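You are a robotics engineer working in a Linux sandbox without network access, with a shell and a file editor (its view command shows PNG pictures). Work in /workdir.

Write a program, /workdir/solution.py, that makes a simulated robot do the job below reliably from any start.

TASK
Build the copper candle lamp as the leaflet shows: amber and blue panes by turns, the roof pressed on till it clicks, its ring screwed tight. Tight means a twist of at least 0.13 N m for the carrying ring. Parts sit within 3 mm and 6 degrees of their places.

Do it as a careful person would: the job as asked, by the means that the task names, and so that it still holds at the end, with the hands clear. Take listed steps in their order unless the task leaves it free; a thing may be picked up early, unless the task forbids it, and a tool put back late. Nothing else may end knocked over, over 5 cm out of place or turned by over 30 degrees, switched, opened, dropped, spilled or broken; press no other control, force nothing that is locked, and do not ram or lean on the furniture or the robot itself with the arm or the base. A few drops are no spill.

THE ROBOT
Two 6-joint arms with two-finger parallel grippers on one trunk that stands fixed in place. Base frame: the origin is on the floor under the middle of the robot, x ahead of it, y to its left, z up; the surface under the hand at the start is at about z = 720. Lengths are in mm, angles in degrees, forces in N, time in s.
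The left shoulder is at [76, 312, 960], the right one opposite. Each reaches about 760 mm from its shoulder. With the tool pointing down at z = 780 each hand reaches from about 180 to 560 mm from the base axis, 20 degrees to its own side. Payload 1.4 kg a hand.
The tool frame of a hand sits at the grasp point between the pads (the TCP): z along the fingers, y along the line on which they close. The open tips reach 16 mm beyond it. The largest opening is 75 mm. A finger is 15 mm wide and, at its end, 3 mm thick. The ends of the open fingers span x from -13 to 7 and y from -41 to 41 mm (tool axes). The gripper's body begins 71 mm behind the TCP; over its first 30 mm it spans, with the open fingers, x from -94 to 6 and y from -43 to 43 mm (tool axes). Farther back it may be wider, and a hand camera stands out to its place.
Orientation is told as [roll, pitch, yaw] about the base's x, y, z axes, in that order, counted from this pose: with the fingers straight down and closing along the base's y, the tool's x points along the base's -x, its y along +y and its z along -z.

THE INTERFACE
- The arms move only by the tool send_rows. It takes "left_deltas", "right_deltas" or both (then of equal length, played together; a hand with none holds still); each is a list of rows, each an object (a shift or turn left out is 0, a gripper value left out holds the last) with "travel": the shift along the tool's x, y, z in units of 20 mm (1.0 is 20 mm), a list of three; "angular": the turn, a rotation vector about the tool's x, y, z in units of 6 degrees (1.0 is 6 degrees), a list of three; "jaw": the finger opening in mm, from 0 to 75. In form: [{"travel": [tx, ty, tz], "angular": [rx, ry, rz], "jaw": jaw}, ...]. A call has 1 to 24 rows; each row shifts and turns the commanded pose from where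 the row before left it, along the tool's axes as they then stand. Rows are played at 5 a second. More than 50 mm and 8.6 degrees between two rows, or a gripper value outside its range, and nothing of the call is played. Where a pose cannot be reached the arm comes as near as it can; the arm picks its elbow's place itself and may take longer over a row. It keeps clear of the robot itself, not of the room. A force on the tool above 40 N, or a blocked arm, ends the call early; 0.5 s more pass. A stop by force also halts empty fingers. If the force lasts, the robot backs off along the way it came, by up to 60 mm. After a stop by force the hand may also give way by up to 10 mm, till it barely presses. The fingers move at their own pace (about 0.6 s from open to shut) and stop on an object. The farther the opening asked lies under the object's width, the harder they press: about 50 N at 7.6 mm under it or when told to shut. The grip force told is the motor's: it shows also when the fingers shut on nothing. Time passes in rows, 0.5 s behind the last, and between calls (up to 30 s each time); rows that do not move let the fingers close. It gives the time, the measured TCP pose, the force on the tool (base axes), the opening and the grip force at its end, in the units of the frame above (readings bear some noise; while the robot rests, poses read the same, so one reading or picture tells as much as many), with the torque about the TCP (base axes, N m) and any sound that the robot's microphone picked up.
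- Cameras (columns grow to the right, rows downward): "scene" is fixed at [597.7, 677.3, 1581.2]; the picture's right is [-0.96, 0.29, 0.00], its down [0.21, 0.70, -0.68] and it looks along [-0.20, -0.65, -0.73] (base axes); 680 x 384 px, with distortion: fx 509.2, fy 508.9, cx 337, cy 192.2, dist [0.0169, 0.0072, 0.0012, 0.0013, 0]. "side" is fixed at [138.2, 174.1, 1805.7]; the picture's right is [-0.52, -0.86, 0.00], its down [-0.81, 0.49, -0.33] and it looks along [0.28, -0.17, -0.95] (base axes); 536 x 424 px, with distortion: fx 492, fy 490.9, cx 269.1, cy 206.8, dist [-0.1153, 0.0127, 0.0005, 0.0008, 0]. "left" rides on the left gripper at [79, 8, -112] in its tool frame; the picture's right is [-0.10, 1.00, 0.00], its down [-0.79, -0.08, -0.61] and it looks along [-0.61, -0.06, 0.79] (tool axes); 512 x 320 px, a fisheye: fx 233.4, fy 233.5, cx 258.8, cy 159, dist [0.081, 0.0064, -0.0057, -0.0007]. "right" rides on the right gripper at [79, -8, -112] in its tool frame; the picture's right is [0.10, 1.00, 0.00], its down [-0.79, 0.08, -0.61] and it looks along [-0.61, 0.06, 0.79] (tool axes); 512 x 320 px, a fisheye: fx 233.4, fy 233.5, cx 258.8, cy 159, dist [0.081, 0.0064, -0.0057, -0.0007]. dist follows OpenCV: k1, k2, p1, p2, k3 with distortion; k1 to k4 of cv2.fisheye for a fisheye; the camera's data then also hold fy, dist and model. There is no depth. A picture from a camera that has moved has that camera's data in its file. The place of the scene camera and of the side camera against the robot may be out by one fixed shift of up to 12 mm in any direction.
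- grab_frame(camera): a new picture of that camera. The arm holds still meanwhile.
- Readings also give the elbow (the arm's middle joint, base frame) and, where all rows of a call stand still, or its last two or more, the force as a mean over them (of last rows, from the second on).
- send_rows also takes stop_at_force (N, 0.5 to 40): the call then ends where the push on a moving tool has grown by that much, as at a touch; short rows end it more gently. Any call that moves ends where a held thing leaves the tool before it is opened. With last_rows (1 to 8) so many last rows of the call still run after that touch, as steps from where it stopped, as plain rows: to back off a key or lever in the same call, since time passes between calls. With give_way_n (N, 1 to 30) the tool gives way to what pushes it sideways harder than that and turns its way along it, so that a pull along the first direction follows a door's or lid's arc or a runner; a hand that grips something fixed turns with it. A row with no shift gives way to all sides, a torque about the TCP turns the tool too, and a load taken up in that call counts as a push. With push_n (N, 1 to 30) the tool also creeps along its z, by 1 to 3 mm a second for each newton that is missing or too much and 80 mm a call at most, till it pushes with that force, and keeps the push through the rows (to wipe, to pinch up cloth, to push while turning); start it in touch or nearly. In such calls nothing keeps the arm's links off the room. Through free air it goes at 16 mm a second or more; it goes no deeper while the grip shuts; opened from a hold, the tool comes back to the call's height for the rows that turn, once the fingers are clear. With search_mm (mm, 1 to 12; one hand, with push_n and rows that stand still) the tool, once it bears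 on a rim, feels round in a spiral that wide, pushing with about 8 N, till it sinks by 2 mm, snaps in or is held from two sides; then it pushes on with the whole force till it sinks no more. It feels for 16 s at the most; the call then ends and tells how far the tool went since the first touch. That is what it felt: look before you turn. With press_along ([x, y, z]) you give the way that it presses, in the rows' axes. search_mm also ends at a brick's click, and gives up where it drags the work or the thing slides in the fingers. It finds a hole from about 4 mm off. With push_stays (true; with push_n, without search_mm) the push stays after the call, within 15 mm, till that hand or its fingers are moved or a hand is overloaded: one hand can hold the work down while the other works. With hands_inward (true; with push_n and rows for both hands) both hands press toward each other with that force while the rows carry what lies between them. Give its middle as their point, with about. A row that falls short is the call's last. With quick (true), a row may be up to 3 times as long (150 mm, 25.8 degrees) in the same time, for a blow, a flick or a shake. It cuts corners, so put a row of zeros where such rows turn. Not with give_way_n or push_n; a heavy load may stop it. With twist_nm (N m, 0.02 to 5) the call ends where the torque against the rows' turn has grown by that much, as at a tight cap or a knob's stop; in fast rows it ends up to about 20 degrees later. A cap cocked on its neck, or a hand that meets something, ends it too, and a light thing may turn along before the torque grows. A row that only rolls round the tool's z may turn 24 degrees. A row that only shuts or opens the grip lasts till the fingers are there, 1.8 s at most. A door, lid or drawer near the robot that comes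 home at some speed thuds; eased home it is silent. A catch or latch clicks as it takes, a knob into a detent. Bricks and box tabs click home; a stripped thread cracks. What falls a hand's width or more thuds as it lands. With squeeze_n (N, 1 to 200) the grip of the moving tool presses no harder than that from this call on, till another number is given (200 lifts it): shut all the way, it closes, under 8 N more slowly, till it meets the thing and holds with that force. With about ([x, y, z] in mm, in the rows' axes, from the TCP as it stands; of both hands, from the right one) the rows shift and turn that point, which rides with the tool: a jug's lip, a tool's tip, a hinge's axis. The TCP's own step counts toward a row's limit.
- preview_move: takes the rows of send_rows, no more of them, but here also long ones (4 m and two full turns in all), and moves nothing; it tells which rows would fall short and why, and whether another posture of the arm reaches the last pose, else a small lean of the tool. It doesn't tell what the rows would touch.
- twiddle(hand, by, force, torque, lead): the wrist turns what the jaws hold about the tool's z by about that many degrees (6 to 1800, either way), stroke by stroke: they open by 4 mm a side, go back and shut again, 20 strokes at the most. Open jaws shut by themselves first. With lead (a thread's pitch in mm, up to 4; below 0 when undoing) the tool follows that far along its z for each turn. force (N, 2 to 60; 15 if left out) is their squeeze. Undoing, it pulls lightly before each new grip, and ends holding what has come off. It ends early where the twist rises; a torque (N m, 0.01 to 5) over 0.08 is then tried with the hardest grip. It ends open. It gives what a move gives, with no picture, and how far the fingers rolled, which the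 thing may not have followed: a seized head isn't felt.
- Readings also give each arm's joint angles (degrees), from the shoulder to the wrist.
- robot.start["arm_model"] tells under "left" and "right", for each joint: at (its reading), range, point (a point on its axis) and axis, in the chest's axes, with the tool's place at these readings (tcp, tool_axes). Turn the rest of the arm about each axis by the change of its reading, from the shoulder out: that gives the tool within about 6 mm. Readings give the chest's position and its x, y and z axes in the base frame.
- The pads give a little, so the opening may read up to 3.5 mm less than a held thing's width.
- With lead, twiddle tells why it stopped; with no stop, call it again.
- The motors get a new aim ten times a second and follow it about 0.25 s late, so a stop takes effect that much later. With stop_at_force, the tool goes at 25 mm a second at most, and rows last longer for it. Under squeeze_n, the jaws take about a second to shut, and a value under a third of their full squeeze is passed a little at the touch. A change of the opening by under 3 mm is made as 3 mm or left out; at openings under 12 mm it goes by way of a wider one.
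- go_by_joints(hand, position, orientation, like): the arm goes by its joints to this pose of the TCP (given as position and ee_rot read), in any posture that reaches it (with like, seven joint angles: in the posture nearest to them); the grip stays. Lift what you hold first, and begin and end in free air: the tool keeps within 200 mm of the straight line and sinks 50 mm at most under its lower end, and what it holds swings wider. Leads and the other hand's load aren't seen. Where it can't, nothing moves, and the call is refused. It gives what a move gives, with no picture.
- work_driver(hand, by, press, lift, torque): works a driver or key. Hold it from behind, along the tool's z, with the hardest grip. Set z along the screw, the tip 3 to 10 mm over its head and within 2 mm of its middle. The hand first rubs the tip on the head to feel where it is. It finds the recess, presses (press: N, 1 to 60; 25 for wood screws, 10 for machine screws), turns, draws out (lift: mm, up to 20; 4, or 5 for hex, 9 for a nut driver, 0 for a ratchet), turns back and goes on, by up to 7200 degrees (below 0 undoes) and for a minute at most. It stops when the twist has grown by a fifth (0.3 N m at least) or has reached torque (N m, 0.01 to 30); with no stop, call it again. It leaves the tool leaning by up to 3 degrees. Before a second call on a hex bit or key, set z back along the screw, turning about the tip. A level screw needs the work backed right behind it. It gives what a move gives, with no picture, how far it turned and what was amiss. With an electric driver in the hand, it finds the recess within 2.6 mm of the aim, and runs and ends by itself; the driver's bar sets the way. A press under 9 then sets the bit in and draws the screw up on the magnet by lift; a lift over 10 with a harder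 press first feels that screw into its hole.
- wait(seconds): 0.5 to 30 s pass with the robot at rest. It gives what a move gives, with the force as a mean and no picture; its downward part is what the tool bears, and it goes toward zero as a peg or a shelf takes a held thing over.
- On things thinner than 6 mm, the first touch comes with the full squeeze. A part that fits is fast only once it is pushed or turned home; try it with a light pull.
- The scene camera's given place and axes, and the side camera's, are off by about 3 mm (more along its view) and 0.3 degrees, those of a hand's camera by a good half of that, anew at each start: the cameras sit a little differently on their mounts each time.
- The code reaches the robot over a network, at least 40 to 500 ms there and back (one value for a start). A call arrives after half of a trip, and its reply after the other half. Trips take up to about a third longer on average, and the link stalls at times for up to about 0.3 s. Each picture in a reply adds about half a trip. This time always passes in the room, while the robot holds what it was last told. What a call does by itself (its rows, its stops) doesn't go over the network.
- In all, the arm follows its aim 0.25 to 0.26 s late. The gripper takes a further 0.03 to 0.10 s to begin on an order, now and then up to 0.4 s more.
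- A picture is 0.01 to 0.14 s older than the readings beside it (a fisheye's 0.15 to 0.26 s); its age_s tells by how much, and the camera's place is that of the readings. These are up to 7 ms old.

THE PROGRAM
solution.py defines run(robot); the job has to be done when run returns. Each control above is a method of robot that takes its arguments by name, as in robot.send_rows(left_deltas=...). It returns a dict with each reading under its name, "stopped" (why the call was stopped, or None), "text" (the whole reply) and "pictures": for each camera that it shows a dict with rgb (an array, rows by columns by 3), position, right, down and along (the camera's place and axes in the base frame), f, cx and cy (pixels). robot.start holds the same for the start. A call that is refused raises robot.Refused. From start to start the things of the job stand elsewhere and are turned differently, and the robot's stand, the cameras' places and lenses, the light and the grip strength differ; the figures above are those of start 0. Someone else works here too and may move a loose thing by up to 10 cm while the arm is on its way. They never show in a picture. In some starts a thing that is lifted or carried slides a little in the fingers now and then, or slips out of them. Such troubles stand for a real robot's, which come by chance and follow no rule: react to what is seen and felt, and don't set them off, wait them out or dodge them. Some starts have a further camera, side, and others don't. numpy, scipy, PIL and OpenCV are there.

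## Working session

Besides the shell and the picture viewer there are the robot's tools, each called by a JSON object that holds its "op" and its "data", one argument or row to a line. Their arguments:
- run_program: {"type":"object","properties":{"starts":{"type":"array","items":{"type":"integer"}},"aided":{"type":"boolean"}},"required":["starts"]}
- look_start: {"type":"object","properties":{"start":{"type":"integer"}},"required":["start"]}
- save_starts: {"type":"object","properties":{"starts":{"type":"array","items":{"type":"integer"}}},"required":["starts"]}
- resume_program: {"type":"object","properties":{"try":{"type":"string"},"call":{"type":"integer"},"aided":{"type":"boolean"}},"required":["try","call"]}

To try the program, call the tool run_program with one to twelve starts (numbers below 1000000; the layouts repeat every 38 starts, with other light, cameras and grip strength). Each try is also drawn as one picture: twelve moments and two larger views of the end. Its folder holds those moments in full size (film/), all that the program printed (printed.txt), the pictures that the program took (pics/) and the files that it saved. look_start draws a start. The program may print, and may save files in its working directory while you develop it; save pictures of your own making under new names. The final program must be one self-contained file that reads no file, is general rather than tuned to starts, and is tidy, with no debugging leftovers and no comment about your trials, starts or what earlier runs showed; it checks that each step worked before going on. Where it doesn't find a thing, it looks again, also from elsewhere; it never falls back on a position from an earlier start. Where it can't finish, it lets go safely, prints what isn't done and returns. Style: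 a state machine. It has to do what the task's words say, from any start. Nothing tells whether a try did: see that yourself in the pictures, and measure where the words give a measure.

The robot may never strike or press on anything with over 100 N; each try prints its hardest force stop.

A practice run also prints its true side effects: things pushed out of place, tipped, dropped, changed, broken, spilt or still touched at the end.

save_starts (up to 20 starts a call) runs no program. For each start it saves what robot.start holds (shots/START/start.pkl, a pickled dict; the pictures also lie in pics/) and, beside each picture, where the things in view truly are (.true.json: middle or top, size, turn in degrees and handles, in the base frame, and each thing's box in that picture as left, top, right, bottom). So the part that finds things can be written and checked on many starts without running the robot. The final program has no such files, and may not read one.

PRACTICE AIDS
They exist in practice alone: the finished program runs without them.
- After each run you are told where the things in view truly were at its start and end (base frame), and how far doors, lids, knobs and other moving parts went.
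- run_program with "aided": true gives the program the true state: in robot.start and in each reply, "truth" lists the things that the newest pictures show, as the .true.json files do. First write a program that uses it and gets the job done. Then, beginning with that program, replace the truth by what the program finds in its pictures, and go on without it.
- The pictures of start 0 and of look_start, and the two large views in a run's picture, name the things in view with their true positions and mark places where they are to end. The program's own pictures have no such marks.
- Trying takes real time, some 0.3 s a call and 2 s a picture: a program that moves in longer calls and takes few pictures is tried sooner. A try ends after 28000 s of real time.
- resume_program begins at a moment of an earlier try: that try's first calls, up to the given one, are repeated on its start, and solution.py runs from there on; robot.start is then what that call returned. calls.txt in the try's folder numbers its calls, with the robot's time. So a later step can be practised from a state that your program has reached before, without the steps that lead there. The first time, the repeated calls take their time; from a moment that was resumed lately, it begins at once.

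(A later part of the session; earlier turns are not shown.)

```bash
cd /workdir && cat src/d_motion.py
```

```text
# ---------------------------------------------------------------- keeping clear

FINGER_EDGE = [(16, -8), (8, -15), (0, -22), (-10, -30), (-20, -40), (-30, -52), (-40, -70), (-50, -94)]
FINGER = np.array([(x, y, z) for z, back in FINGER_EDGE for y in (0, 3 + 0.28 * (16 - z))
                   for x in np.linspace(back, 6, int((6 - back) / 11) + 2)])
HAND_BODY = np.vstack([np.c_[lattice(np.linspace(-78, -10, 4), np.linspace(-30, 30, 4), (-80,)), np.full(16, 18)],
                       [(-44, 0, -115, 32), (-44, 0, -145, 32), (10, 0, -110, 22), (45, 0, -115, 22),
                        (80, -10, -120, 24), (80, 10, -120, 24)]])
OPEN = 75.0
TRAIL = 2.0
WRIST_GUARD = 27.0
TRUNK = [block((-500, 160), (-450, 450), (850, 895)), block((-500, 130), (-450, 450), (0, 895))]
BODY_GUARD = [block((-500, 176), (-450, 450), (850, 900))] + [cylinder(70, 900, 1040, x, y) for x, y, _ in SHOULDER.values()]


def hand_spheres(tool, opening, load=None):
    """Centres and radii of spheres that cover a hand and its load."""
    finger = FINGER + [0, opening / 2, 0]
    bare = np.vstack([finger, finger * [1, -1, 1]] + ([apply(load.place, load.shape.hull)] if load else []))
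    return apply(tool, np.vstack([HAND_BODY[:, :3], bare])), np.r_[HAND_BODY[:, 3], np.zeros(len(bare))]


def spheres_apart(one, other):
    """The gap between two sets of spheres; all but the fingers are to keep some room to spare."""
    sizes = one[1][:, None] + other[1]
    return (cdist(one[0], other[0]) - sizes - 12 * (sizes > 0)).min()


def solids_gauge(groups):
    """A function that gives each point's distance to the nearest of some (pose, solids) groups."""
    frames = np.array([inverse(where) for where, solids in groups for _ in solids])
    solids = np.vstack([solids for _, solids in groups])
    turns, shifts = frames[:, :3, :3].transpose(0, 2, 1), frames[:, None, :3, 3]
    return lambda points: solid_distances(points @ turns + shifts, solids).min(0)


def settled(shape, where):
    """The nearest pose in which a shape rests on the table."""
    rests = [rest @ turn(z=yaw) for rest, _ in shape.rests for yaw in (0, 180)]
    rest = max(rests, key=lambda rest: rest[2, :3] @ where[2, :3])
    turned = (where @ inverse(rest))[:2, :2]
    level = turn(z=np.degrees(np.arctan2(turned[1, 0] - turned[0, 1], turned.trace()))) @ rest
    return shift(*(apply(where, shape.centre) - apply(level, shape.centre))[:2], TABLE) @ level


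class Thing:
    """A shape at a place, which counts from the thing that it sits in, if any."""

    def __init__(self, shape, place, parent=None):
        self.shape, self.place, self.parent = shape, place, parent

    @property
    def pose(self):
        return self.parent.pose @ self.place if self.parent else self.place

    @pose.setter
    def pose(self, where):
        self.place = inverse(self.parent.pose) @ where if self.parent else where

    @property
    def centre(self):
        return apply(self.pose, self.shape.centre)

    @property
    def askew(self):
        """A pane that stands in no slot may have come to rest in any way."""
        return self.shape in PANE.values() and self.parent is None

    @property
    def lying(self):
        return self.askew or tilt(self.pose) > 45


class Room:
    """What is known to stand on the table, and the bounds of the space that is known to be free."""

    def __init__(self):
        self.things, self.missing = {}, set()
        self.right, self.left, self.front, self.back = -305.0, 400.0, 360.0, 560.0
        self.top = TABLE + POST_TOP + 10

    def widen_to_things(self):
        for thing in self.things.values():
            outline = apply(thing.pose, thing.shape.hull)
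            self.right = min(self.right, thing.centre[1] - 85, outline[:, 1].min() - 15)
            self.left = max(self.left, outline[:, 1].max() + 80)
            self.back = max(self.back, outline[:, 0].max())
        self.top = TABLE

    def gauge(self, ignore=()):
        """A function that gives each point's distance to the nearest obstacle."""
        fixed = TRUNK + [block((170, 2000), (-2000, self.right), (0, 2000)), block((180, 2000), (self.left, 2000), (0, TABLE + 160))]
        if "table" not in ignore:
            fixed.append(block((170, 2000), (-2000, 2000), (0, self.top)))
        leaflet = shift(self.back, 0, TABLE) @ turn(y=33)
        groups = [(np.eye(4), fixed), (leaflet, [block((0, 500), (-2000, 2000), (-50, 340))])]
        groups += [(thing.pose, thing.shape.solids) for name, thing in self.things.items() if name not in ignore]
        return solids_gauge(groups)


class Arm:
    """One arm, commanded in calibrated poses.

    The first joint has play: play is how far its motor stands ahead of the arm, lead how far it is aimed ahead.
    mishaps are the poses at which something went wrong lately.
    """

    def __init__(self, job, side):
        self.job, self.side = job, side
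        self.held = self.held_name = self.held_width = None
        self.play = self.lead = 0.0
        self.aim_joints, self.mishaps = self.joints, []

    def reading(self, name):
        return self.job.reply[f"{self.side}_{name}"]

    @property
    def joints(self):
        joints = solve_joints(self.side, read_pose(self.job.reply, self.side))
        joints[0] -= self.play
        return joints

    @property
    def pose(self):
        return self.job.calibration.tool(self.side, self.joints)

    @property
    def aim(self):
        return self.job.calibration.tool(self.side, self.aim_joints)

    @property
    def other(self):
        return self.job.arms["left" if self.side == "right" else "right"]

    def joints_for(self, tool):
        return self.job.calibration.joints_for(self.side, tool)

    def margin(self, *tools):
        return min(joint_margin(self.joints_for(tool)) for tool in tools)

    def spheres(self, joints, opening, load=None):
        """Centres and radii of spheres that cover the arm, its hand and the load."""
        links, tool = arm_chain(self.side, joints + self.job.calibration.errors(self.side)[:6] + sag(joints))
        links = np.vstack([np.linspace(links[0], links[1], 5)[2:], np.linspace(links[1], links[2], 8)[1:], links[3:]])
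        centres, radii = hand_spheres(tool, opening, load)
        return np.vstack([links, centres]), np.r_[np.full(len(links), 34.0), radii]

    def gauge(self, opening=None, load=None, ignore=(), alone=False):
        """A function that gives the free space round the arm at given joint angles; alone, the other arm is parked.

        The robot keeps its wrists well apart and its hands off its body, so these count with more room.
        """
        opening = self.reading("opening") if opening is None else opening
        distances, guard, other = self.job.room.gauge(ignore), solids_gauge([(np.eye(4), BODY_GUARD)]), self.other
        centres, radii = other.spheres(other.joints_for(other.parking) if alone else other.joints, OPEN, other.held)
        keep = (radii > 0) | (np.arange(len(radii)) % 5 == 0)
        centres, radii = centres[keep], radii[keep]
        hand, hand_sizes = hand_spheres(np.eye(4), opening)

        def free_space(joints):
            points, sizes = self.spheres(joints, opening, load)
            to_arm = cdist(points, centres) - radii - sizes[:, None] - 15
            to_wrists = to_arm - WRIST_GUARD * (radii > 30) - WRIST_GUARD * (sizes > 30)[:, None]
            to_body = guard(apply(forward(self.side, joints), hand)) - hand_sizes
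            return min((distances(points) - sizes).min(), to_arm.min(), max(min(to_wrists.min(), to_body.min()), 0))
        return free_space

    def shuns(self, tool):
        """How near a pose is to that of a mishap, from 0 to 1."""
        return max((ramp(sum(gap(tool, mishap)), 45, 15) for mishap in self.mishaps), default=0)

    # -- moving

    def resume(self):
        """Lets the next move count from where the arm is instead of where it was aimed."""
        self.aim_joints, self.lead = self.joints, self.play

    def follow(self, path, **options):
        """Plays a list of joint angles, one row each; returns why it stopped, if it did."""
        for first in range(0, len(path), 24):
            motors = [self.aim_joints + np.eye(6)[0] * self.lead]
            for joints in path[first:first + 24]:
                if abs(joints[0] - self.aim_joints[0]) > 0.01:
                    self.lead = np.copysign(HEADING_PLAY, joints[0] - self.aim_joints[0])
                self.aim_joints = joints
                motors.append(joints + np.eye(6)[0] * self.lead)
            tools = [forward(self.side, joints) for joints in motors]
            steps = [inverse(a) @ b for a, b in zip(tools, tools[1:])]
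            rows = [{"travel": list(step[:3, 3] / 20), "angular": list(turn_vector(step) / 6)} for step in steps]
            stopped = self.send(rows, [joints[0] for joints in motors], **options)
            if stopped:
                return stopped
        return None

    def send(self, rows, headings=(), **options):
        heading, self.play = self.joints[0], 0.0
        self.job.reply = self.job.robot.send_rows(**{self.side + "_deltas": rows}, **options)
        self.job.sounds.update(re.findall("[a-z]+", self.job.reply.get("heard") or ""))
        stopped = self.job.reply["stopped"] or next((key for key in self.job.reply if "out of reach" in key), None)
        motor = self.joints[0]
        for passed in [] if stopped else [each for each in headings if abs(each - motor) > 0.5]:
            heading = np.clip(heading, passed - HEADING_PLAY, passed + HEADING_PLAY)
        self.play = np.clip(motor - heading, -HEADING_PLAY, HEADING_PLAY)
        if stopped:
            self.resume()
            self.other.resume()
        self.check_hold()
        return stopped

    def glide(self, *goals, speed=60.0, spin=25.0, rest=0, **options):
        """Moves on straight lines from the last aim through the goals."""
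        path, last = [], self.aim
        for goal in goals:
            length, angle = gap(last, goal)
            count = int(np.ceil(max(5 * length / speed, 5 * angle / spin, 1)))
            path += [self.joints_for(between(last, goal, (k + 1) / count)) for k in range(count)]
            last = goal
        if min(joint_margin(joints) for joints in path) < min(0, joint_margin(self.aim_joints)) - 1.5:
            raise Trouble(f"the {self.side} arm can't reach along its line")
        return self.follow(path + path[-1:] * rest, **options)

    def stretch(self, a, b, step, angle):
        """Joint angles from a to b, with the hand's points at most a step apart."""
        ends = [forward(self.side, a + share * (b - a)) for share in np.linspace(0, 1, 7)]
        length, turned = np.max([gap(p, q) for p, q in zip(ends, ends[1:])], axis=0) * 6.3
        count = int(np.ceil(max(length / step, turned / angle, 1)))
        return [a + (b - a) * (k + 1) / count for k in range(count)]

    def route(self, goal, free_space, wanted=22.0):
        """Corner points (joint angles) of a free way to the goal: straight, or up and over."""
        start, end = self.joints, self.joints_for(goal)
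        ends = [(forward(self.side, joints), free_space(joints) - 1.5) for joints in (start, end)]
        shunned, verdicts = max(0.3, self.shuns(self.pose), self.shuns(goal)) + 0.1, {}

        def free(joints):
            tool = forward(self.side, joints)
            needed = min(wanted, *(room + 0.1 * max(sum(gap(tool, at)) - 15, 0) for at, room in ends))
            return free_space(joints) >= needed and self.shuns(tool) < shunned

        def passable(a, b):
            key = (tuple(a), tuple(b))
            if key not in verdicts:
                steps = self.stretch(a, b, 10, 4)
                verdicts[key] = all(free(joints) for joints in steps[::4] + steps)
            return verdicts[key]

        def corners(joints):
            tool = forward(self.side, joints)
            inward = unit((SHOULDER[self.side] - tool[:3, 3]) * [1, 1, 0])
            moves = [up * UP + back * inward + aside * np.cross(UP, inward) for up in (30, 70, 120, 180, 240)
                     for back in (0, 40, 90, 150) for aside in (0, -70, 70)]
            found = [solve_joints(self.side, shift(*move) @ tool) for move in moves]
            return [joints] + [each for each in found if joint_margin(each) > 1.5]

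        def length(way):
            return sum(np.linalg.norm((b - a) * [1, 1, 1, 0.5, 0.5, 0.3]) + 3 * np.any(a != b) for a, b in zip(way, way[1:]))

        if passable(start, end):
            return [start, end]
        ways = sorted(([start, a, b, end] for a in corners(start) for b in corners(end)), key=length)
        neutral = np.array([-25.0 * np.sign(SHOULDER[self.side][1]), 0, 85, 70, 0, 0])
        ways = ways[:600] + [[start, a, neutral, b, end] for _, a, b, _ in ways[:600]]
        for way in ways:
            legs = list(zip(way, way[1:]))
            if all(passable(a, b) for a, b in legs[:1] + legs[:0:-1]):
                return way
        raise Trouble(f"the {self.side} arm finds no free way")

    def travel(self, goal, ignore=()):
        """Goes to a pose by a free way."""
        way = self.route(goal, self.gauge(load=self.held, ignore=ignore))
        step, angle = (22, 6) if self.held else (32, 7.5)
        path = [joints for a, b in zip(way, way[1:]) for joints in self.stretch(a, b, step, angle)]
        self.resume()
        if self.follow(path + path[-1:]):
            raise Trouble(f"the {self.side} arm was stopped on its way")

    @property
    def parking(self):
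        """Where the hand is out of the other's way, as far out as the room allows."""
        at = np.array([290, 370 if self.side == "left" else max(self.job.room.right + 80, -350), 1030])
        return tool_pose(at, bearing(at - SHOULDER[self.side]), 10)

    @property
    def parked(self):
        return gap(self.pose, self.parking)[0] < 25

    def park(self):
        if not self.parked:
            self.travel(self.parking)

    def press(self, force, rows=2, **options):
        """Pushes straight down; with search_mm it feels round for the way in."""
        self.send([{}] * rows, push_n=force, press_along=list(-self.pose[2, :3]), **options)
        self.resume()

    def nudge(self, move, speed=45.0):
        """Makes a move (base frame); a short one counts from the aim, which friction holds off the hand."""
        short = gap(move @ self.pose, self.pose)[0] < 10
        if self.glide(between(self.aim, move @ self.aim, 0.7) if short else shift(z=-TRAIL) @ move @ self.pose, speed=speed, rest=2):
            raise Trouble(f"the {self.side} arm was stopped")

    def twist(self, axis, angle, step, **options):
        """Turns clockwise about an upright axis while pressing lightly down; tells how far it went."""
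        self.resume()
        start = self.pose
        path = [self.joints_for(turn_about(axis, (0, 0, -each)) @ start) for each in np.arange(step, angle + 0.1, step)]
        self.follow(path, push_n=4, press_along=list(-start[2, :3]), **options)
        self.resume()
        return -turn_vector(self.pose @ inverse(start))[2]

    # -- gripping

    def jaws(self, opening, squeeze=200):
        self.send([{"jaw": float(opening)}], squeeze_n=squeeze)
        return self.reading("opening")

    def close_on(self, handling):
        """Shuts the fingers; tells whether they stopped at the part's width."""
        return -min(5, handling.width / 2) < self.jaws(0, handling.squeeze) - handling.width < 3

    def hold(self, name, where):
        self.held = Thing(SHAPES[name], inverse(self.pose) @ where, self)
        self.held_name, self.held_width = name, self.reading("opening")

    def release(self, by=10):
        self.held = self.held_name = None
        self.jaws(min(self.reading("opening") + by, OPEN))
        self.resume()

    def check_hold(self):
        """Notices a part that has left the fingers, and records it as missing below the hand."""
        if self.held and self.reading("opening") < max(self.held_width - 6, self.held_width / 2):
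            name, room = self.held_name, self.job.room
            room.things[name] = Thing(self.held.shape, settled(self.held.shape, self.held.pose))
            room.missing.add(name)
            self.held = self.held_name = None
            raise Trouble(f"the {name} has slipped out of the fingers")

    # -- looking

    def look(self):
        picture = self.job.robot.grab_frame(camera=self.side)["pictures"][self.side]
        return View(self.side, picture, self.job.calibration, self.play)

    def viewpoints(self, target, distance, yaws=range(-90, 91, 15), leans=(0, 10, 20, 30, 40), ignore=()):
        """Free poses from which the camera sees a point beside the fingers; yaws count from the arm's own line."""
        free_space = self.gauge(load=self.held, ignore=ignore)
        line = bearing(target - SHOULDER[self.side])
        in_tool = self.job.calibration.mount(self.side)[:3, 3] + distance * np.array([-0.35, 0.0, 0.937])
        tools = [tool_pose(target, line + yaw, lean) @ shift(*-in_tool) for yaw, lean in itertools.product(yaws, leans)]
        return [tool for tool in tools if self.margin(tool) > 3 and free_space(self.joints_for(tool)) > 20 and not self.shuns(tool)]
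```

```bash
cd /workdir && cat src/e_scout.py
```

```text
# ---------------------------------------------------------------- finding the things

SURVEY_POSES = ((250, 200, -15, 0), (330, 140, 15, 15), (340, 170, -40, 15), (280, 30, -70, 5), (370, 40, -10, 20))
TABLE_CORNERS = np.array([(190.0, -490.0), (730.0, 420.0)])
JUST_GRIPPED = (0.5, 0.5, 0.5, 1.5, 2, 1.5)
FROM_OTHER_HAND = (1.5, 1.5, 1.5, 4, 4, 4)
UNMOVED = (0.05,) * 6
SLIPPED = (0.7, 6, 0.7, 5, 1, 5)
IN_RACK = (1, 1.5, 3, 4, 4, 1.2)
ASKEW = (1.5, 1.5, 1.5, 3, 3, 3)
ON_STUD = (0.3, 0.3, 6, 1, 1, 2)
SURE = 0.3


class Scout:
    """Finds the things on the table and keeps the room's record of them up to date."""

    def __init__(self, job):
        self.job, self.calibration, self.things = job, job.calibration, job.room.things
        self.detours = itertools.cycle(((0, 0, 0), (35, 30, 15), (-15, -35, -20)))

    def others(self, name):
        return [thing for other, thing in self.things.items() if other != name]

    def survey_views(self):
        """Views of the whole table, from other places each time."""
        views, detour = [], (*next(self.detours), 0)
        for arm in self.job.arms.values():
            arm.other.park()
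            sign, free_space = np.sign(SHOULDER[arm.side][1]), arm.gauge(load=arm.held)
            for x, y, yaw, lean in np.add(SURVEY_POSES, detour):
                tool = tool_pose((x, y * sign, 1000), yaw * sign, lean)
                if arm.margin(tool) > 0 and free_space(arm.joints_for(tool)) > 10:
                    arm.travel(tool)
                    views.append(arm.look())
        return views

    def close_view(self, target, earlier, arms, distance=220):
        """A view of a point, as unlike the earlier ones as can be; None if no arm gets one."""
        def novelty(choice):
            arm, tool = choice
            return min([gap(tool, view.tool)[1] for view in earlier if view.side == arm.side],
                       default=90 - gap(tool, arm.pose)[1] / 2) - gap(tool, arm.pose)[0] / 50

        for far in (distance, distance + 60, distance + 130):
            choices = [(arm, tool) for arm in arms for tool in arm.viewpoints(target, far)]
            if choices:
                arm, tool = max(choices, key=novelty)
                arm.other.park()
                arm.travel(tool)
                return arm.look()
        return None

    @staticmethod
    def whole_frame(view, near, span):
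        """The frame's pose from one view alone, if nearly all of it shows."""
        guesses = propose(colour_field([view], copper), FRAME, FRAME.rests, near[:2] - span, near[:2] + span, 6, 3)
        sightings = [Sighting(view, FRAME, guess, FREE, (10, 7, 5, 3, 2, 2)) for _, guess in guesses]
        sightings = [each for each in sightings if each.match > 0.6 and each.shown > 0.55 and tilt(each.pose) < 12]
        return max(sightings, key=lambda each: each.match * each.shown, default=None)

    def learn_from(self, view):
        sighting = self.whole_frame(view, self.calibration.frame()[:3, 3], 130)
        if sighting and gap(sighting.pose, self.calibration.frame())[0] > 25 and view.side in self.calibration.known:
            self.calibration.loosen_frame(50, sighting.pose)
        return bool(sighting) and self.calibration.learn(view, sighting)

    def calibrate(self, views):
        """Calibrates both arms on the frame; returns the further views taken for that."""
        first = [self.whole_frame(view, np.array([450.0, 0.0]), 250) for view in views]
        best = max(filter(None, first), key=lambda each: each.match * each.shown, default=None)
        if not best:
            raise Trouble("the frame is nowhere to be seen")
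        self.calibration.loosen_frame(50, best.pose)
        for view in sorted(views, key=lambda view: view is not best.view):
            self.learn_from(view)
        close = []
        for arm in reversed(self.job.arms.values()):
            arm.other.park()
            for _ in range(5):
                view = self.close_view(apply(self.calibration.frame(), FRAME.centre), close, [arm], 270)
                if view:
                    close.append(view)
                    self.learn_from(view)
        if len(self.calibration.known) < 2:
            raise Trouble("an arm could not be calibrated")
        self.things["frame"] = Thing(FRAME, self.calibration.frame())
        return close

    def guesses(self, name, shape, field, corners, others):
        """Scores, poses and spreads that are worth trying for a thing."""
        if name in RACK_SLOTS:
            slots = [(1.0, self.things["rack"].pose @ slot, IN_RACK) for slot in self.free_slots(name)]
            return slots + [(*propose_askew(field, shape, *corners), ASKEW)]
        distances = solids_gauge([(thing.pose, thing.shape.solids) for thing in others])
        clear = -100 if name == "rack" else min(np.ptp(shape.hull, axis=0)[:2]) / 2 - 4
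        return [(*each, ON_TABLE) for rest in shape.rests
                for each in propose(field, shape, [rest], *corners, 4, 4, lambda spots: distances(spots + 5 * UP) > clear)]

    def candidates(self, views, name, shape, corners):
        """Scores and sightings of a thing's likely poses, the best first."""
        others = [thing for thing in self.others(name) if thing.parent is not self.things.get(name, False)]
        hiding = [thing for thing in others if name != "rack" and not (name in RACK_SLOTS and thing.shape is RACK)]
        views, found = [view.without(hiding) for view in views], []
        for score, guess, spread in self.guesses(name, shape, colour_field(views, shape.colour), corners, others):
            nearest = sorted(views, key=lambda view: gap(view.camera, guess)[0])
            sightings = (Sighting(view, shape, guess, spread) for view in nearest)
            sightings = list(itertools.islice((each for each in sightings if each.shown > 0.4), 4))
            if sightings:
                best = max(sightings, key=lambda each: each.match * each.shown)
                found.append((score * np.mean([each.match for each in sightings]), best))
        return sorted(found, key=lambda each: -each[0])

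    def find(self, name, views, corners):
        """Finds a thing in the views, adding close ones while in doubt; returns its pose or None."""
        shape = self.things[name].shape if name in self.things else SHAPES[name]
        if name == "rack":
            shape = filled_rack_shape([slot for pane, slot in RACK_SLOTS.items()
                                       if "blue" in pane and (pane not in self.things or self.in_rack(pane))])
        close = []
        for _ in range(4):
            found = self.candidates(views + close, name, shape, corners)
            score, best = found[0] if found else (0, None)
            target = apply(best.pose, shape.centre) if best else np.r_[corners.mean(0), TABLE]
            rivals = [other for other, each in found if np.linalg.norm(apply(each.pose, shape.centre) - target) > 8
                      or abs(each.pose[:3, 2] @ best.pose[:3, 2]) < 0.9]
            if score > SURE and max(rivals, default=0) < 0.8 * score:
                return best.pose
            close += filter(None, [self.close_view(target, close, self.job.arms.values())])
        return best.pose if best and best.match > 0.6 else None

    def in_rack(self, name):
        return self.things[name].parent is self.things["rack"]

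    def free_slots(self, name):
        """The rack's slots in which no other pane stands."""
        taken = [thing.place for thing in self.others(name) if thing.parent is self.things["rack"]]
        return [slot for slot in RACK_SLOTS.values() if all(gap(slot, place)[0] > 20 for place in taken)]

    def table_front(self, views):
        """Where the grey table top begins."""
        xs = np.arange(150.0, 480.0, 3.0)
        floor = lattice(xs, np.arange(-220, 300, 8), (TABLE,)).reshape(len(xs), -1, 3)
        greys = seen = 0
        for view in views:
            view = view.without(self.things.values())
            pixels = view.pixels(apply(inverse(view.camera), floor))
            shown = sample(view.unhidden, pixels, cv2.BORDER_CONSTANT)
            greys = greys + (shown * (hue_saturation_value(sample(view.image, pixels))[1] < 0.2)).sum(1)
            seen = seen + shown.sum(1)
        rise = np.convolve(greys / (seen + 1), np.r_[np.ones(5), -np.ones(5)], "valid")
        nearest = min(thing.centre[0] for thing in self.things.values())
        return min(xs[5 + rise.argmax()], nearest) if rise.max() > 1.2 else nearest

    def survey(self):
        views = self.survey_views()
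        views += self.calibrate(views)
        for name in ("roof", "rack", "holder", "ring", "candle"):
            where = self.find(name, views, TABLE_CORNERS)
            if where is None:
                raise Trouble(f"the {name} is nowhere to be seen")
            self.things[name] = Thing(SHAPES[name], where)
            if name == "rack":
                self.things.update({pane: Thing(SHAPES[pane], slot, self.things[name]) for pane, slot in RACK_SLOTS.items()})
        self.job.room.front = self.table_front(views)
        self.job.room.widen_to_things()

    def search(self, name):
        """Looks for a thing round its last place, then on the whole table."""
        thing, views = self.things[name], []
        if thing.parent is self.things["frame"] and self.mounted(name):
            return
        if self.in_rack(name):
            before = thing.pose
            self.search("rack")
            if gap(before, thing.pose)[0] > 8:
                return
        for _ in range(3):
            views += filter(None, [self.close_view(thing.centre, views, self.job.arms.values(), 280)])
        where = self.find(name, views, thing.centre[:2] + [[-130], [130]])
        if where is None:
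            where = self.find(name, self.survey_views(), TABLE_CORNERS)
        if where is None:
            raise Trouble(f"the {name} is nowhere to be seen")
        if name == "frame":
            where = where @ turn(z=60 * round((bearing(thing.pose[:3, 0]) - bearing(where[:3, 0])) / 60))
        thing.place, thing.parent = where, None
        for slot in self.free_slots(name) if name in RACK_SLOTS else ():
            if gap(self.things["rack"].pose @ slot, where)[0] < 6 and tilt(where) < 10:
                thing.place, thing.parent = slot, self.things["rack"]

    def mounted(self, name):
        """Looks from several sides whether the ring or a pane sits on the lamp after all."""
        thing, views = self.things[name], []
        for _ in range(3):
            view = self.close_view(thing.centre, views, self.job.arms.values(), 200)
            if view is None:
                break
            views.append(view)
            if self.sight_ring(view) if name == "ring" else self.sight(view, "frame") and self.shows_seated(view, thing):
                return True
        return False

    def hiding(self, view, name):
        """The things that may stand between the camera and a thing, or share its colour."""
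        thing, eye = self.things[name], view.camera[:3, 3]
        depth = np.linalg.norm(thing.centre - eye)
        found = [other for other in self.others(name) if other is not thing.parent and not (thing.askew and other.shape is RACK)
                 and (np.linalg.norm(other.centre - eye) < depth or other.shape.colour is thing.shape.colour)]
        return found + [arm.held for arm in self.job.arms.values() if arm.held]

    def sight(self, view, name, turned=0, again=False):
        """Brings the record of a thing up to date from a view; it may have been turned clockwise.

        A thing that is looked at again keeps its record if too little of it shows.
        """
        thing, view = self.things[name], view.without(self.hiding(view, name))
        spread = IN_RACK if thing.parent else ASKEW if thing.askew else ON_TABLE
        guess = settled(thing.shape, thing.pose) if spread is ON_TABLE else thing.pose
        sighting = max((Sighting(view, thing.shape, guess @ turn(z=-yaw), spread, (9, 6, 4, 3, 2, 2))
                        for yaw in np.arange(0, turned + 1, 11)), key=lambda each: each.match)
        if sighting.match > 0.45 and sighting.support > 14:
            thing.pose = sighting.pose
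        elif not (again and (sighting.match > 0.2 or sighting.shown < 0.2)):
            raise Lost(name)
        return sighting

    @staticmethod
    def shows_seated(view, pane):
        """Whether a pane's top edge shows where it stands once the pane is home."""
        points = lattice((0,), np.linspace(-18, 18, 19), PANE_HEIGHT + np.arange(-4.5, 7.6, 0.5))
        pixels = view.pixels(apply(inverse(view.camera) @ pane.pose, points)).reshape(19, -1, 2)
        tint = pane.shape.edge_colour(np.log(sample(view.image, pixels) + 0.05) / 3) * 1.8
        return np.median(tint[:, :-6] - tint[:, 6:], axis=0).max() > 0.15

    def sight_ring(self, view, turned=0):
        """Brings the record of the ring on its stud up to date; tells whether it is there."""
        place = self.ring_on_stud(view, self.things["ring"].pose, turned)
        if place is not None:
            self.things["ring"].place = place
        return place is not None

    def ring_on_stud(self, view, guess, turned=0):
        """Sights the lamp; returns the ring's place on it, or None if it isn't there."""
        lamp = self.sight(view, "frame", turned).pose
        guess = inverse(lamp) @ guess
        for yaws in ((0,), range(0, 180, 15)):
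            guesses = [lamp @ shift(z=guess[2, 3]) @ turn(z=bearing(guess[:3, 0]) + yaw) for yaw in yaws]
            best = max((Sighting(view, RING, each, ON_STUD, (5, 4, 3, 2, 2)) for each in guesses), key=lambda each: each.support)
            if best.match > 0.5:
                place = inverse(lamp) @ best.pose
                return shift(z=place[2, 3]) @ turn(z=bearing(place[:3, 0]))
        return None

    def sight_held(self, view, arm, spread=UNMOVED):
        """Brings the record of how a part sits in the hand up to date from a view."""
        held = arm.held
        view = view.without([thing for thing in self.things.values() if thing.shape.colour is held.shape.colour is copper])
        kept = Sighting(view, held.shape, held.pose, spread, (4, 3, 2, 2), arm.pose)
        slid = Sighting(view, held.shape, held.pose, SLIPPED, (12, 8, 5, 3, 2, 2), arm.pose)
        sighting = slid if slid.match > max(kept.match + 0.25, 0.68) else kept
        if sighting is slid or spread is not UNMOVED:
            held.pose = sighting.pose
        return sighting
```

```bash
cd /workdir && cat src/f_plan.py
```

```text
# ---------------------------------------------------------------- planning

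PAD, TIP = np.array([-3.0, 0.0, 7.0]), np.array([-1.0, 0.0, 16.0])
STANDOFF = shift(z=-55)
ALL_ROUND = range(0, 360, 15)
SLOTS = [turn(z=30 + 60 * k) @ shift(SLOT_APOTHEM, 0, PANE_SEAT) for k in range(6)]
MEETINGS = np.random.default_rng(0).uniform((300, -200, 830, 0, 0, -120), (480, 200, 1000, 110, 75, 120), (1500, 6))
FIRST_STROKE = 90
HANDY = 0.2


class Handling:
    """How a part is held and where it goes.

    grips are tool poses in the part's frame, seats its poses in the lamp's frame.
    lift takes it clear of where it stood; hover is the height over its seat at which it clears the posts,
    entry the height at which it begins to go in, and drop the height at which it is let go.
    dip is how much farther the fingers feel their way before they shut.
    """

    def __init__(self, grips, width, squeeze, seats=(), lift=30, hover=30, entry=0.0, drop=0.0, dip=0.0):
        self.grips, self.width, self.squeeze, self.seats = grips, width, squeeze, seats
        self.lift, self.hover, self.entry, self.drop, self.dip = lift, hover, entry, drop, dip
        self.gape = min(width + 20, 66)


def grips_at(point, yaws, leans):
    """Tool poses, in a part's own frame, that bring the pads to either side of a point."""
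    return [tool_pose(point, yaw, lean) @ shift(*-PAD) for yaw in yaws for lean in leans]


def grips_across(height, beside, asides, leans):
    """Grips from the side on a part's axis, for when it lies on the table."""
    return [shift(z=height) @ turn(z=aside) @ turn(x=-90) @ grip
            for aside in asides for grip in grips_at((0, 0, beside), (90, -90), leans)]


def grips_over_face(heights, leans):
    """Grips that bring the fingertips to a pane's two edges, just clear of either face."""
    return [shift(z=height) @ turn(z=face) @ turn(y=90) @ tool_pose((0, 0, 3 + abs(lean) / 8), yaw, lean) @ shift(*-TIP)
            for height, face, yaw, lean in itertools.product(heights, (0, 180), (0, 180), leans)]


def seats_at(height, step):
    return [shift(z=height) @ turn(z=yaw) for yaw in range(0, 360, step)]


POST_GRIPS = [turn(z=60 * k) @ grip for k in range(6) for grip in grips_at((POST_RADIUS, 0, 106), (0, 180), (0, 12, 24, 36))]
HANDLING = {
    FRAME: Handling(POST_GRIPS, 18, 60, lift=5),
    HOLDER: Handling(grips_at((0, 0, 41), ALL_ROUND, (-36, -20, 0, 18, 24, 30, 36, 46)), 30, 35, seats_at(HOLDER_SEAT, 5),
                     hover=122, entry=FLOOR_HEIGHT - HOLDER_SEAT),
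    CANDLE: Handling(grips_at((0, 0, 44), ALL_ROUND, (-36, -20, 0, 10, 18, 26, 34, 46)), 22, 15, seats_at(CANDLE_SEAT, 5),
                     hover=94, entry=HOLDER_SEAT + HOLDER_HEIGHT - CANDLE_SEAT),
    ROOF: Handling(grips_at((0, 0, 74), range(0, 360, 10), (0, 15, 25, 35, 45)), 28, 60, seats_at(ROOF_SEAT, 60),
                   entry=POST_TOP - ROOF_SEAT),
    ROOFED_FRAME: Handling(grips_at((0, 0, ROOF_SEAT + 75), range(0, 360, 10), (10, 17, 24)), 28, 60, lift=40),
    RING: Handling(grips_at((0, 0, EYE_CENTRE + 4), (0, 180), (10, 20, 30, 40)), 2 * EYE_WIRE, 40, seats_at(RING_SEAT, 10),
                   lift=42, entry=ROOF_SEAT + STUD_TOP - RING_SEAT),
    **{shape: Handling(grips_at((0, 0, PANE_HEIGHT - 8), (0, 180), (0, 8, 16, 24, 32)), PANE_WIDTH, 18,
                       lift=100, hover=114, entry=POST_TOP - PANE_SEAT, drop=26) for shape in PANE.values()},
}
LYING = {
    HOLDER: Handling(grips_across(3, 0, (-16, 0, 16), range(-36, 37, 12)), 38, 35),
    CANDLE: Handling(grips_across(12, 3, (-16, 0, 16), range(-36, 37, 12)), 22, 15),
    RING: Handling(grips_across(1.5, 3, (-16, 0, 16), range(-36, 37, 12)), 22, 40),
    **{shape: Handling(grips_over_face((19, 34, 49, 64, 79), range(-30, 46, 15)), PANE_WIDTH, 18, lift=45, dip=9)
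       for shape in PANE.values()},
}
RING_BY_RIM = Handling(grips_at((0, 0, EYE_CENTRE), (90, 270), (10, 20, 30, 40)), 2 * (EYE_RADIUS + EYE_WIRE) - 1, 40, lift=46)

Plan = collections.namedtuple("Plan", "rating name arm grip seats meeting spot", defaults=(0,) + (None,) * 6)


def best_of(plans):
    return max([Plan(), *plans], key=lambda plan: plan.rating)


def handling_of(thing):
    return (LYING if thing.lying else HANDLING)[thing.shape]


def comfort(arm, tools, free_space):
    """How well an arm passes through some poses, from 0 to 1; below zero if it can't."""
    joints = [arm.joints_for(tool) for tool in tools]
    margin = min(joint_margin(each) for each in joints) - 1
    if margin < 0:
        return margin
    room = min(free_space(each) for each in joints) - 1
    if room < 0:
        return room
    untried = 1 - 0.8 * max(map(arm.shuns, tools))
    return untried * np.sqrt(min(margin, 25) / 25 * min(room, 12) / 12) * np.cos(np.radians(joints[0][5]) / 3)


class Planner:
    """Chooses arms, grips and places."""

    def __init__(self, job):
        self.arms, self.room, self.things = list(job.arms.values()), job.room, job.room.things

    def rate_pick(self, arm, name):
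        """A function that rates a grip on a thing where it stands."""
        thing = self.things[name]
        handling = handling_of(thing)
        free_space, when_shut = (arm.gauge(opening, ignore=(name,), alone=True) for opening in (handling.gape, handling.width - 4))

        def rate(grip):
            tool = thing.pose @ grip
            rating = comfort(arm, [tool, tool @ STANDOFF, shift(z=handling.lift) @ tool], free_space)
            return rating if rating > 0 and when_shut(arm.joints_for(tool)) > 0 else 0
        return rate

    def rate_place(self, arm, name):
        """A function that rates a grip and a seat for putting a part in."""
        frame, shape = self.things["frame"].pose, SHAPES[name]
        handling = HANDLING[shape]
        free_space, known = arm.gauge(handling.width + 8, ignore=(name,), alone=True), {}

        def rate(grip, seat):
            hand = seat @ grip
            key = tuple(np.round(hand, 2).ravel())
            if key not in known:
                moves = [shift(z=z) for z in np.linspace(handling.drop, handling.hover, 4)]
                if shape is RING:
                    moves += [turn(z=-share * FIRST_STROKE) for share in (0.5, 1)]
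                between_posts = shape in (HOLDER, CANDLE) and abs(wrap(bearing(hand[:3, 1]), 60)) > 8
                known[key] = 0 if between_posts else max(comfort(arm, [frame @ move @ hand for move in moves], free_space), 0)
            return known[key]
        return rate

    def picks(self, name):
        """All the ways of picking a thing up."""
        grips = handling_of(self.things[name]).grips
        plans = [Plan(rating, name, arm, grip) for arm in self.arms
                 for grip, rating in zip(grips, map(self.rate_pick(arm, name), grips))]
        return [plan for plan in plans if plan.rating > 0]

    def fitting(self, name, seats):
        """The best way of taking a part to one of its seats."""
        rates = {arm: self.rate_place(arm, name) for arm in self.arms}

        def placing(arm, grip):
            return max(rates[arm](grip, seat) for seat in seats)

        if not self.things[name].lying:
            return best_of(plan._replace(rating=plan.rating * placing(plan.arm, plan.grip), seats=seats) for plan in self.picks(name))
        ends = (STANDING, PANE_FLIP) if name in RACK_SLOTS else (STANDING,)
        takes = {arm: [Plan(placing(arm, grip), name, arm, end @ grip) for grip in HANDLING[SHAPES[name]].grips for end in ends]
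                 for arm in self.arms}
        plans = [plan._replace(rating=plan.rating * best_of(takes[plan.arm.other]).rating) for plan in self.picks(name)]
        for plan in sorted(plans, key=lambda plan: -plan.rating):
            meeting = self.meeting(plan, takes[plan.arm.other])
            if meeting:
                return plan._replace(seats=seats, meeting=meeting)
        return Plan()

    def meeting(self, pick, takes):
        """The giver's pose and the taker's grip for passing a part from hand to hand; None if there are none."""
        giver, taker = pick.arm, pick.arm.other
        gapes = LYING[SHAPES[pick.name]].gape, HANDLING[SHAPES[pick.name]].gape
        hand = hand_spheres(pick.grip, gapes[0])
        takes = [take for take in takes if take.rating > 0 and spheres_apart(hand, hand_spheres(take.grip, gapes[1])) > 4]
        inward, choices = -np.sign(SHOULDER[giver.side][1]), []
        for *at, yaw, lean, roll in MEETINGS if takes else ():
            tool = tool_pose(at, inward * yaw, lean) @ turn(z=roll)
            margin = min(giver.margin(tool, tool @ STANDOFF), 25)
            for take in takes if margin > 8 else ():
                other = tool @ inverse(pick.grip) @ take.grip
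                score = take.rating * min(margin, taker.margin(other, other @ STANDOFF) - 3) * (1300 - at[2])
                choices.append((score, tool, other, take.grip))
        distances = self.room.gauge()
        for score, tool, other, grip in sorted(choices, key=lambda choice: -choice[0]):
            both = giver.spheres(giver.joints_for(tool), gapes[0]), taker.spheres(taker.joints_for(other), gapes[1])
            if score > 0 and spheres_apart(*both) > 3 and all((distances(centres) - radii).min() > 35 for centres, radii in both):
                return tool, grip
        return None

    def pane(self, left):
        """The plan for the handiest pane of the colour that is due, rated by the hardest of all that are left."""
        filled = {round((bearing(self.things[name].place[:3, 3]) - 30) / 60) % 6: name for name in RACK_SLOTS if name not in left}
        orders = [list(zip(left, order)) for order in itertools.permutations(set(range(6)) - set(filled))
                  if len({(k + ("blue" in name)) % 2 for k, name in [*zip(order, left), *filled.items()]}) == 1]
        plans = {(name, k): self.fitting(name, [SLOTS[k], SLOTS[k] @ turn(z=180)]) for name, k in set().union(*orders)}
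        best = max(([plans[pair] for pair in order] for order in orders), key=lambda scheme: sorted(plan.rating for plan in scheme))
        due = best_of(plan for plan in best if SHAPES.get(plan.name) is SHAPES[left[0]])
        return due._replace(rating=min(plan.rating for plan in best))

    def part(self, left):
        """The plan for the first of the parts that are left."""
        if left[0] not in RACK_SLOTS:
            return self.fitting(left[0], HANDLING[SHAPES[left[0]]].seats)
        plan = self.pane([name for name in left if name in RACK_SLOTS])
        if self.can_slide(left) and plan.rating > 0:
            return plan._replace(rating=min(plan.rating, self.outlook("roof"), self.outlook("ring")))
        return plan

    @staticmethod
    def can_slide(left):
        """The frame is slid by a post, which the fingers can't get round once panes are in."""
        return set(RACK_SLOTS) <= set(left)

    def outlook(self, name):
        """How well the handier arm could put a part in, wherever that part now stands."""
        handling = HANDLING[SHAPES[name]]
        return max(rate(grip, seat) for rate in (self.rate_place(arm, name) for arm in self.arms)
                   for grip in handling.grips for seat in handling.seats)

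    def pressing(self):
        """The plan for pressing on the roof's knob: the wrist gives the least where the hand leans the least."""
        plan = best_of(pick._replace(rating=pick.rating * pick.grip[2, 2] ** 16) for pick in self.picks("frame"))
        if plan.arm is None:
            raise Trouble("no hand can press the roof on")
        return plan._replace(name="roof", seats=HANDLING[ROOF].seats)

    def stroke(self):
        """The arm, handling, grip and angle for the next turn of the ring."""
        ring, strokes = self.things["ring"].pose, []
        for arm, handling in itertools.product(self.arms, (HANDLING[RING], RING_BY_RIM)):
            free_space = arm.gauge(handling.gape, ignore=("ring",), alone=True)
            for grip in handling.grips:
                rating, way = 1, gap(arm.pose, ring @ grip)[0]
                for angle in range(0, 181, 15):
                    tool = ring @ turn(z=-angle) @ grip
                    rating = min(rating, comfort(arm, [tool, shift(z=handling.lift) @ tool], free_space))
                    if rating > 0 and angle:
                        strokes.append((angle * rating / (200 + way), arm, handling, grip, angle))
        if not strokes:
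            raise Trouble("no hand can turn the ring")
        return max(strokes, key=lambda stroke: stroke[0])[1:]

    # -- handier places

    def free_spots(self, shape, ignore=()):
        """Points of the table near the robot that have room for a shape, in mixed order but the cramped ones last."""
        spots = lattice(np.arange(max(self.room.front + 40, 280), 560, 20), np.arange(self.room.right + 110, 320, 20), (TABLE,))
        spots = np.random.default_rng(0).permutation(spots)
        room = self.room.gauge(ignore=("table", *ignore))(spots + 10 * UP) - np.ptp(shape.hull, axis=0)[:2].max() / 2
        return spots[room > 15][np.argsort(-np.minimum(room[room > 15], 45), kind="stable")]

    def moving(self, left):
        """A way of setting the next part down where it is handier."""
        if left[0] in RACK_SLOTS:
            return Plan()
        thing, picks = self.things[left[0]], self.picks(left[0])
        here, middle, best = thing.pose, thing.centre, Plan()
        for spot, yaw in zip(self.free_spots(thing.shape, left[:1])[:25], itertools.cycle((0, 40, -40, 80, -80))):
            thing.pose = shift(*spot[:2]) @ turn(z=yaw) @ shift(*-middle[:2]) @ here
            rates = {arm: self.rate_pick(arm, left[0]) for arm in self.arms}
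            plan = best_of(pick._replace(rating=pick.rating * rates[pick.arm](pick.grip), spot=thing.pose) for pick in picks)
            if plan.rating > best.rating:
                best = best_of([best, plan._replace(rating=plan.rating * self.part(left).rating)])
            if best.rating > HANDY:
                break
        thing.pose = here
        return best

    def frame_spots(self):
        """Free places that the frame can be slid to, the handiest first."""
        frame = self.things["frame"]
        here = frame.pose[:3, 3] * [1, 1, 0] + TABLE * UP
        others = {name: thing for name, thing in self.things.items() if frame not in (thing, thing.parent)}
        distances = solids_gauge([(thing.pose, thing.shape.solids) for thing in others.values()])
        spots = lattice(np.arange(max(self.room.front + 72, 290), 560, 8), np.arange(-200, 280, 8), (TABLE,))
        room = distances(np.linspace(here, spots, 15).reshape(-1, 3) + 10 * UP).reshape(15, -1)
        free = (room[-1] > 92) & (room.min(0) > min(86, room[0, 0] - 1))
        far = {side: np.linalg.norm((spots - shoulder)[:, :2], axis=1) for side, shoulder in SHOULDER.items()}
        cost = np.maximum(far["left"] - 400, 0) + np.maximum(far["right"] - 510, 0) + 0.1 * np.linalg.norm(spots - here, axis=1)
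        for name in others.keys() & {"holder", "candle", "ring"}:
            cost += np.maximum(150 - np.linalg.norm(spots - others[name].centre, axis=1), 0)
        yaw = bearing(frame.pose[:3, 0])
        return [shift(*spot) @ turn(z=yaw + wrap(bearing(spot - SHOULDER["left"]) + 30 - yaw, 60))
                for spot in spots[free][np.argsort(cost[free])][:40:4]]

    def sliding(self, left):
        """A way of sliding the frame to a handier place, rated by the plan for the next part from there."""
        frame, picks = self.things["frame"], self.picks("frame") if self.can_slide(left) else []
        inside = [name for name, thing in self.things.items() if frame in (thing, thing.parent)]
        free_space = {arm: arm.gauge(HANDLING[FRAME].gape, ignore=inside, alone=True) for arm in self.arms}
        here, best, blocked = frame.pose, Plan(), not self.picks(left[0])
        for spot in self.frame_spots():
            way = [between(here, spot, share) for share in (0.3, 0.6, 1)] + [shift(z=30) @ spot]
            plan = best_of(pick._replace(rating=pick.rating * comfort(pick.arm, [each @ pick.grip for each in way], free_space[pick.arm]))
                           for pick in picks)
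            if plan.rating > 0:
                frame.pose = spot
                rating = self.part(left).rating or 0.04 * bool(blocked and self.picks(left[0]))
                best = best_of([best, plan._replace(rating=rating, spot=spot)])
                frame.pose = here
                if best.rating > HANDY:
                    break
        return best
```

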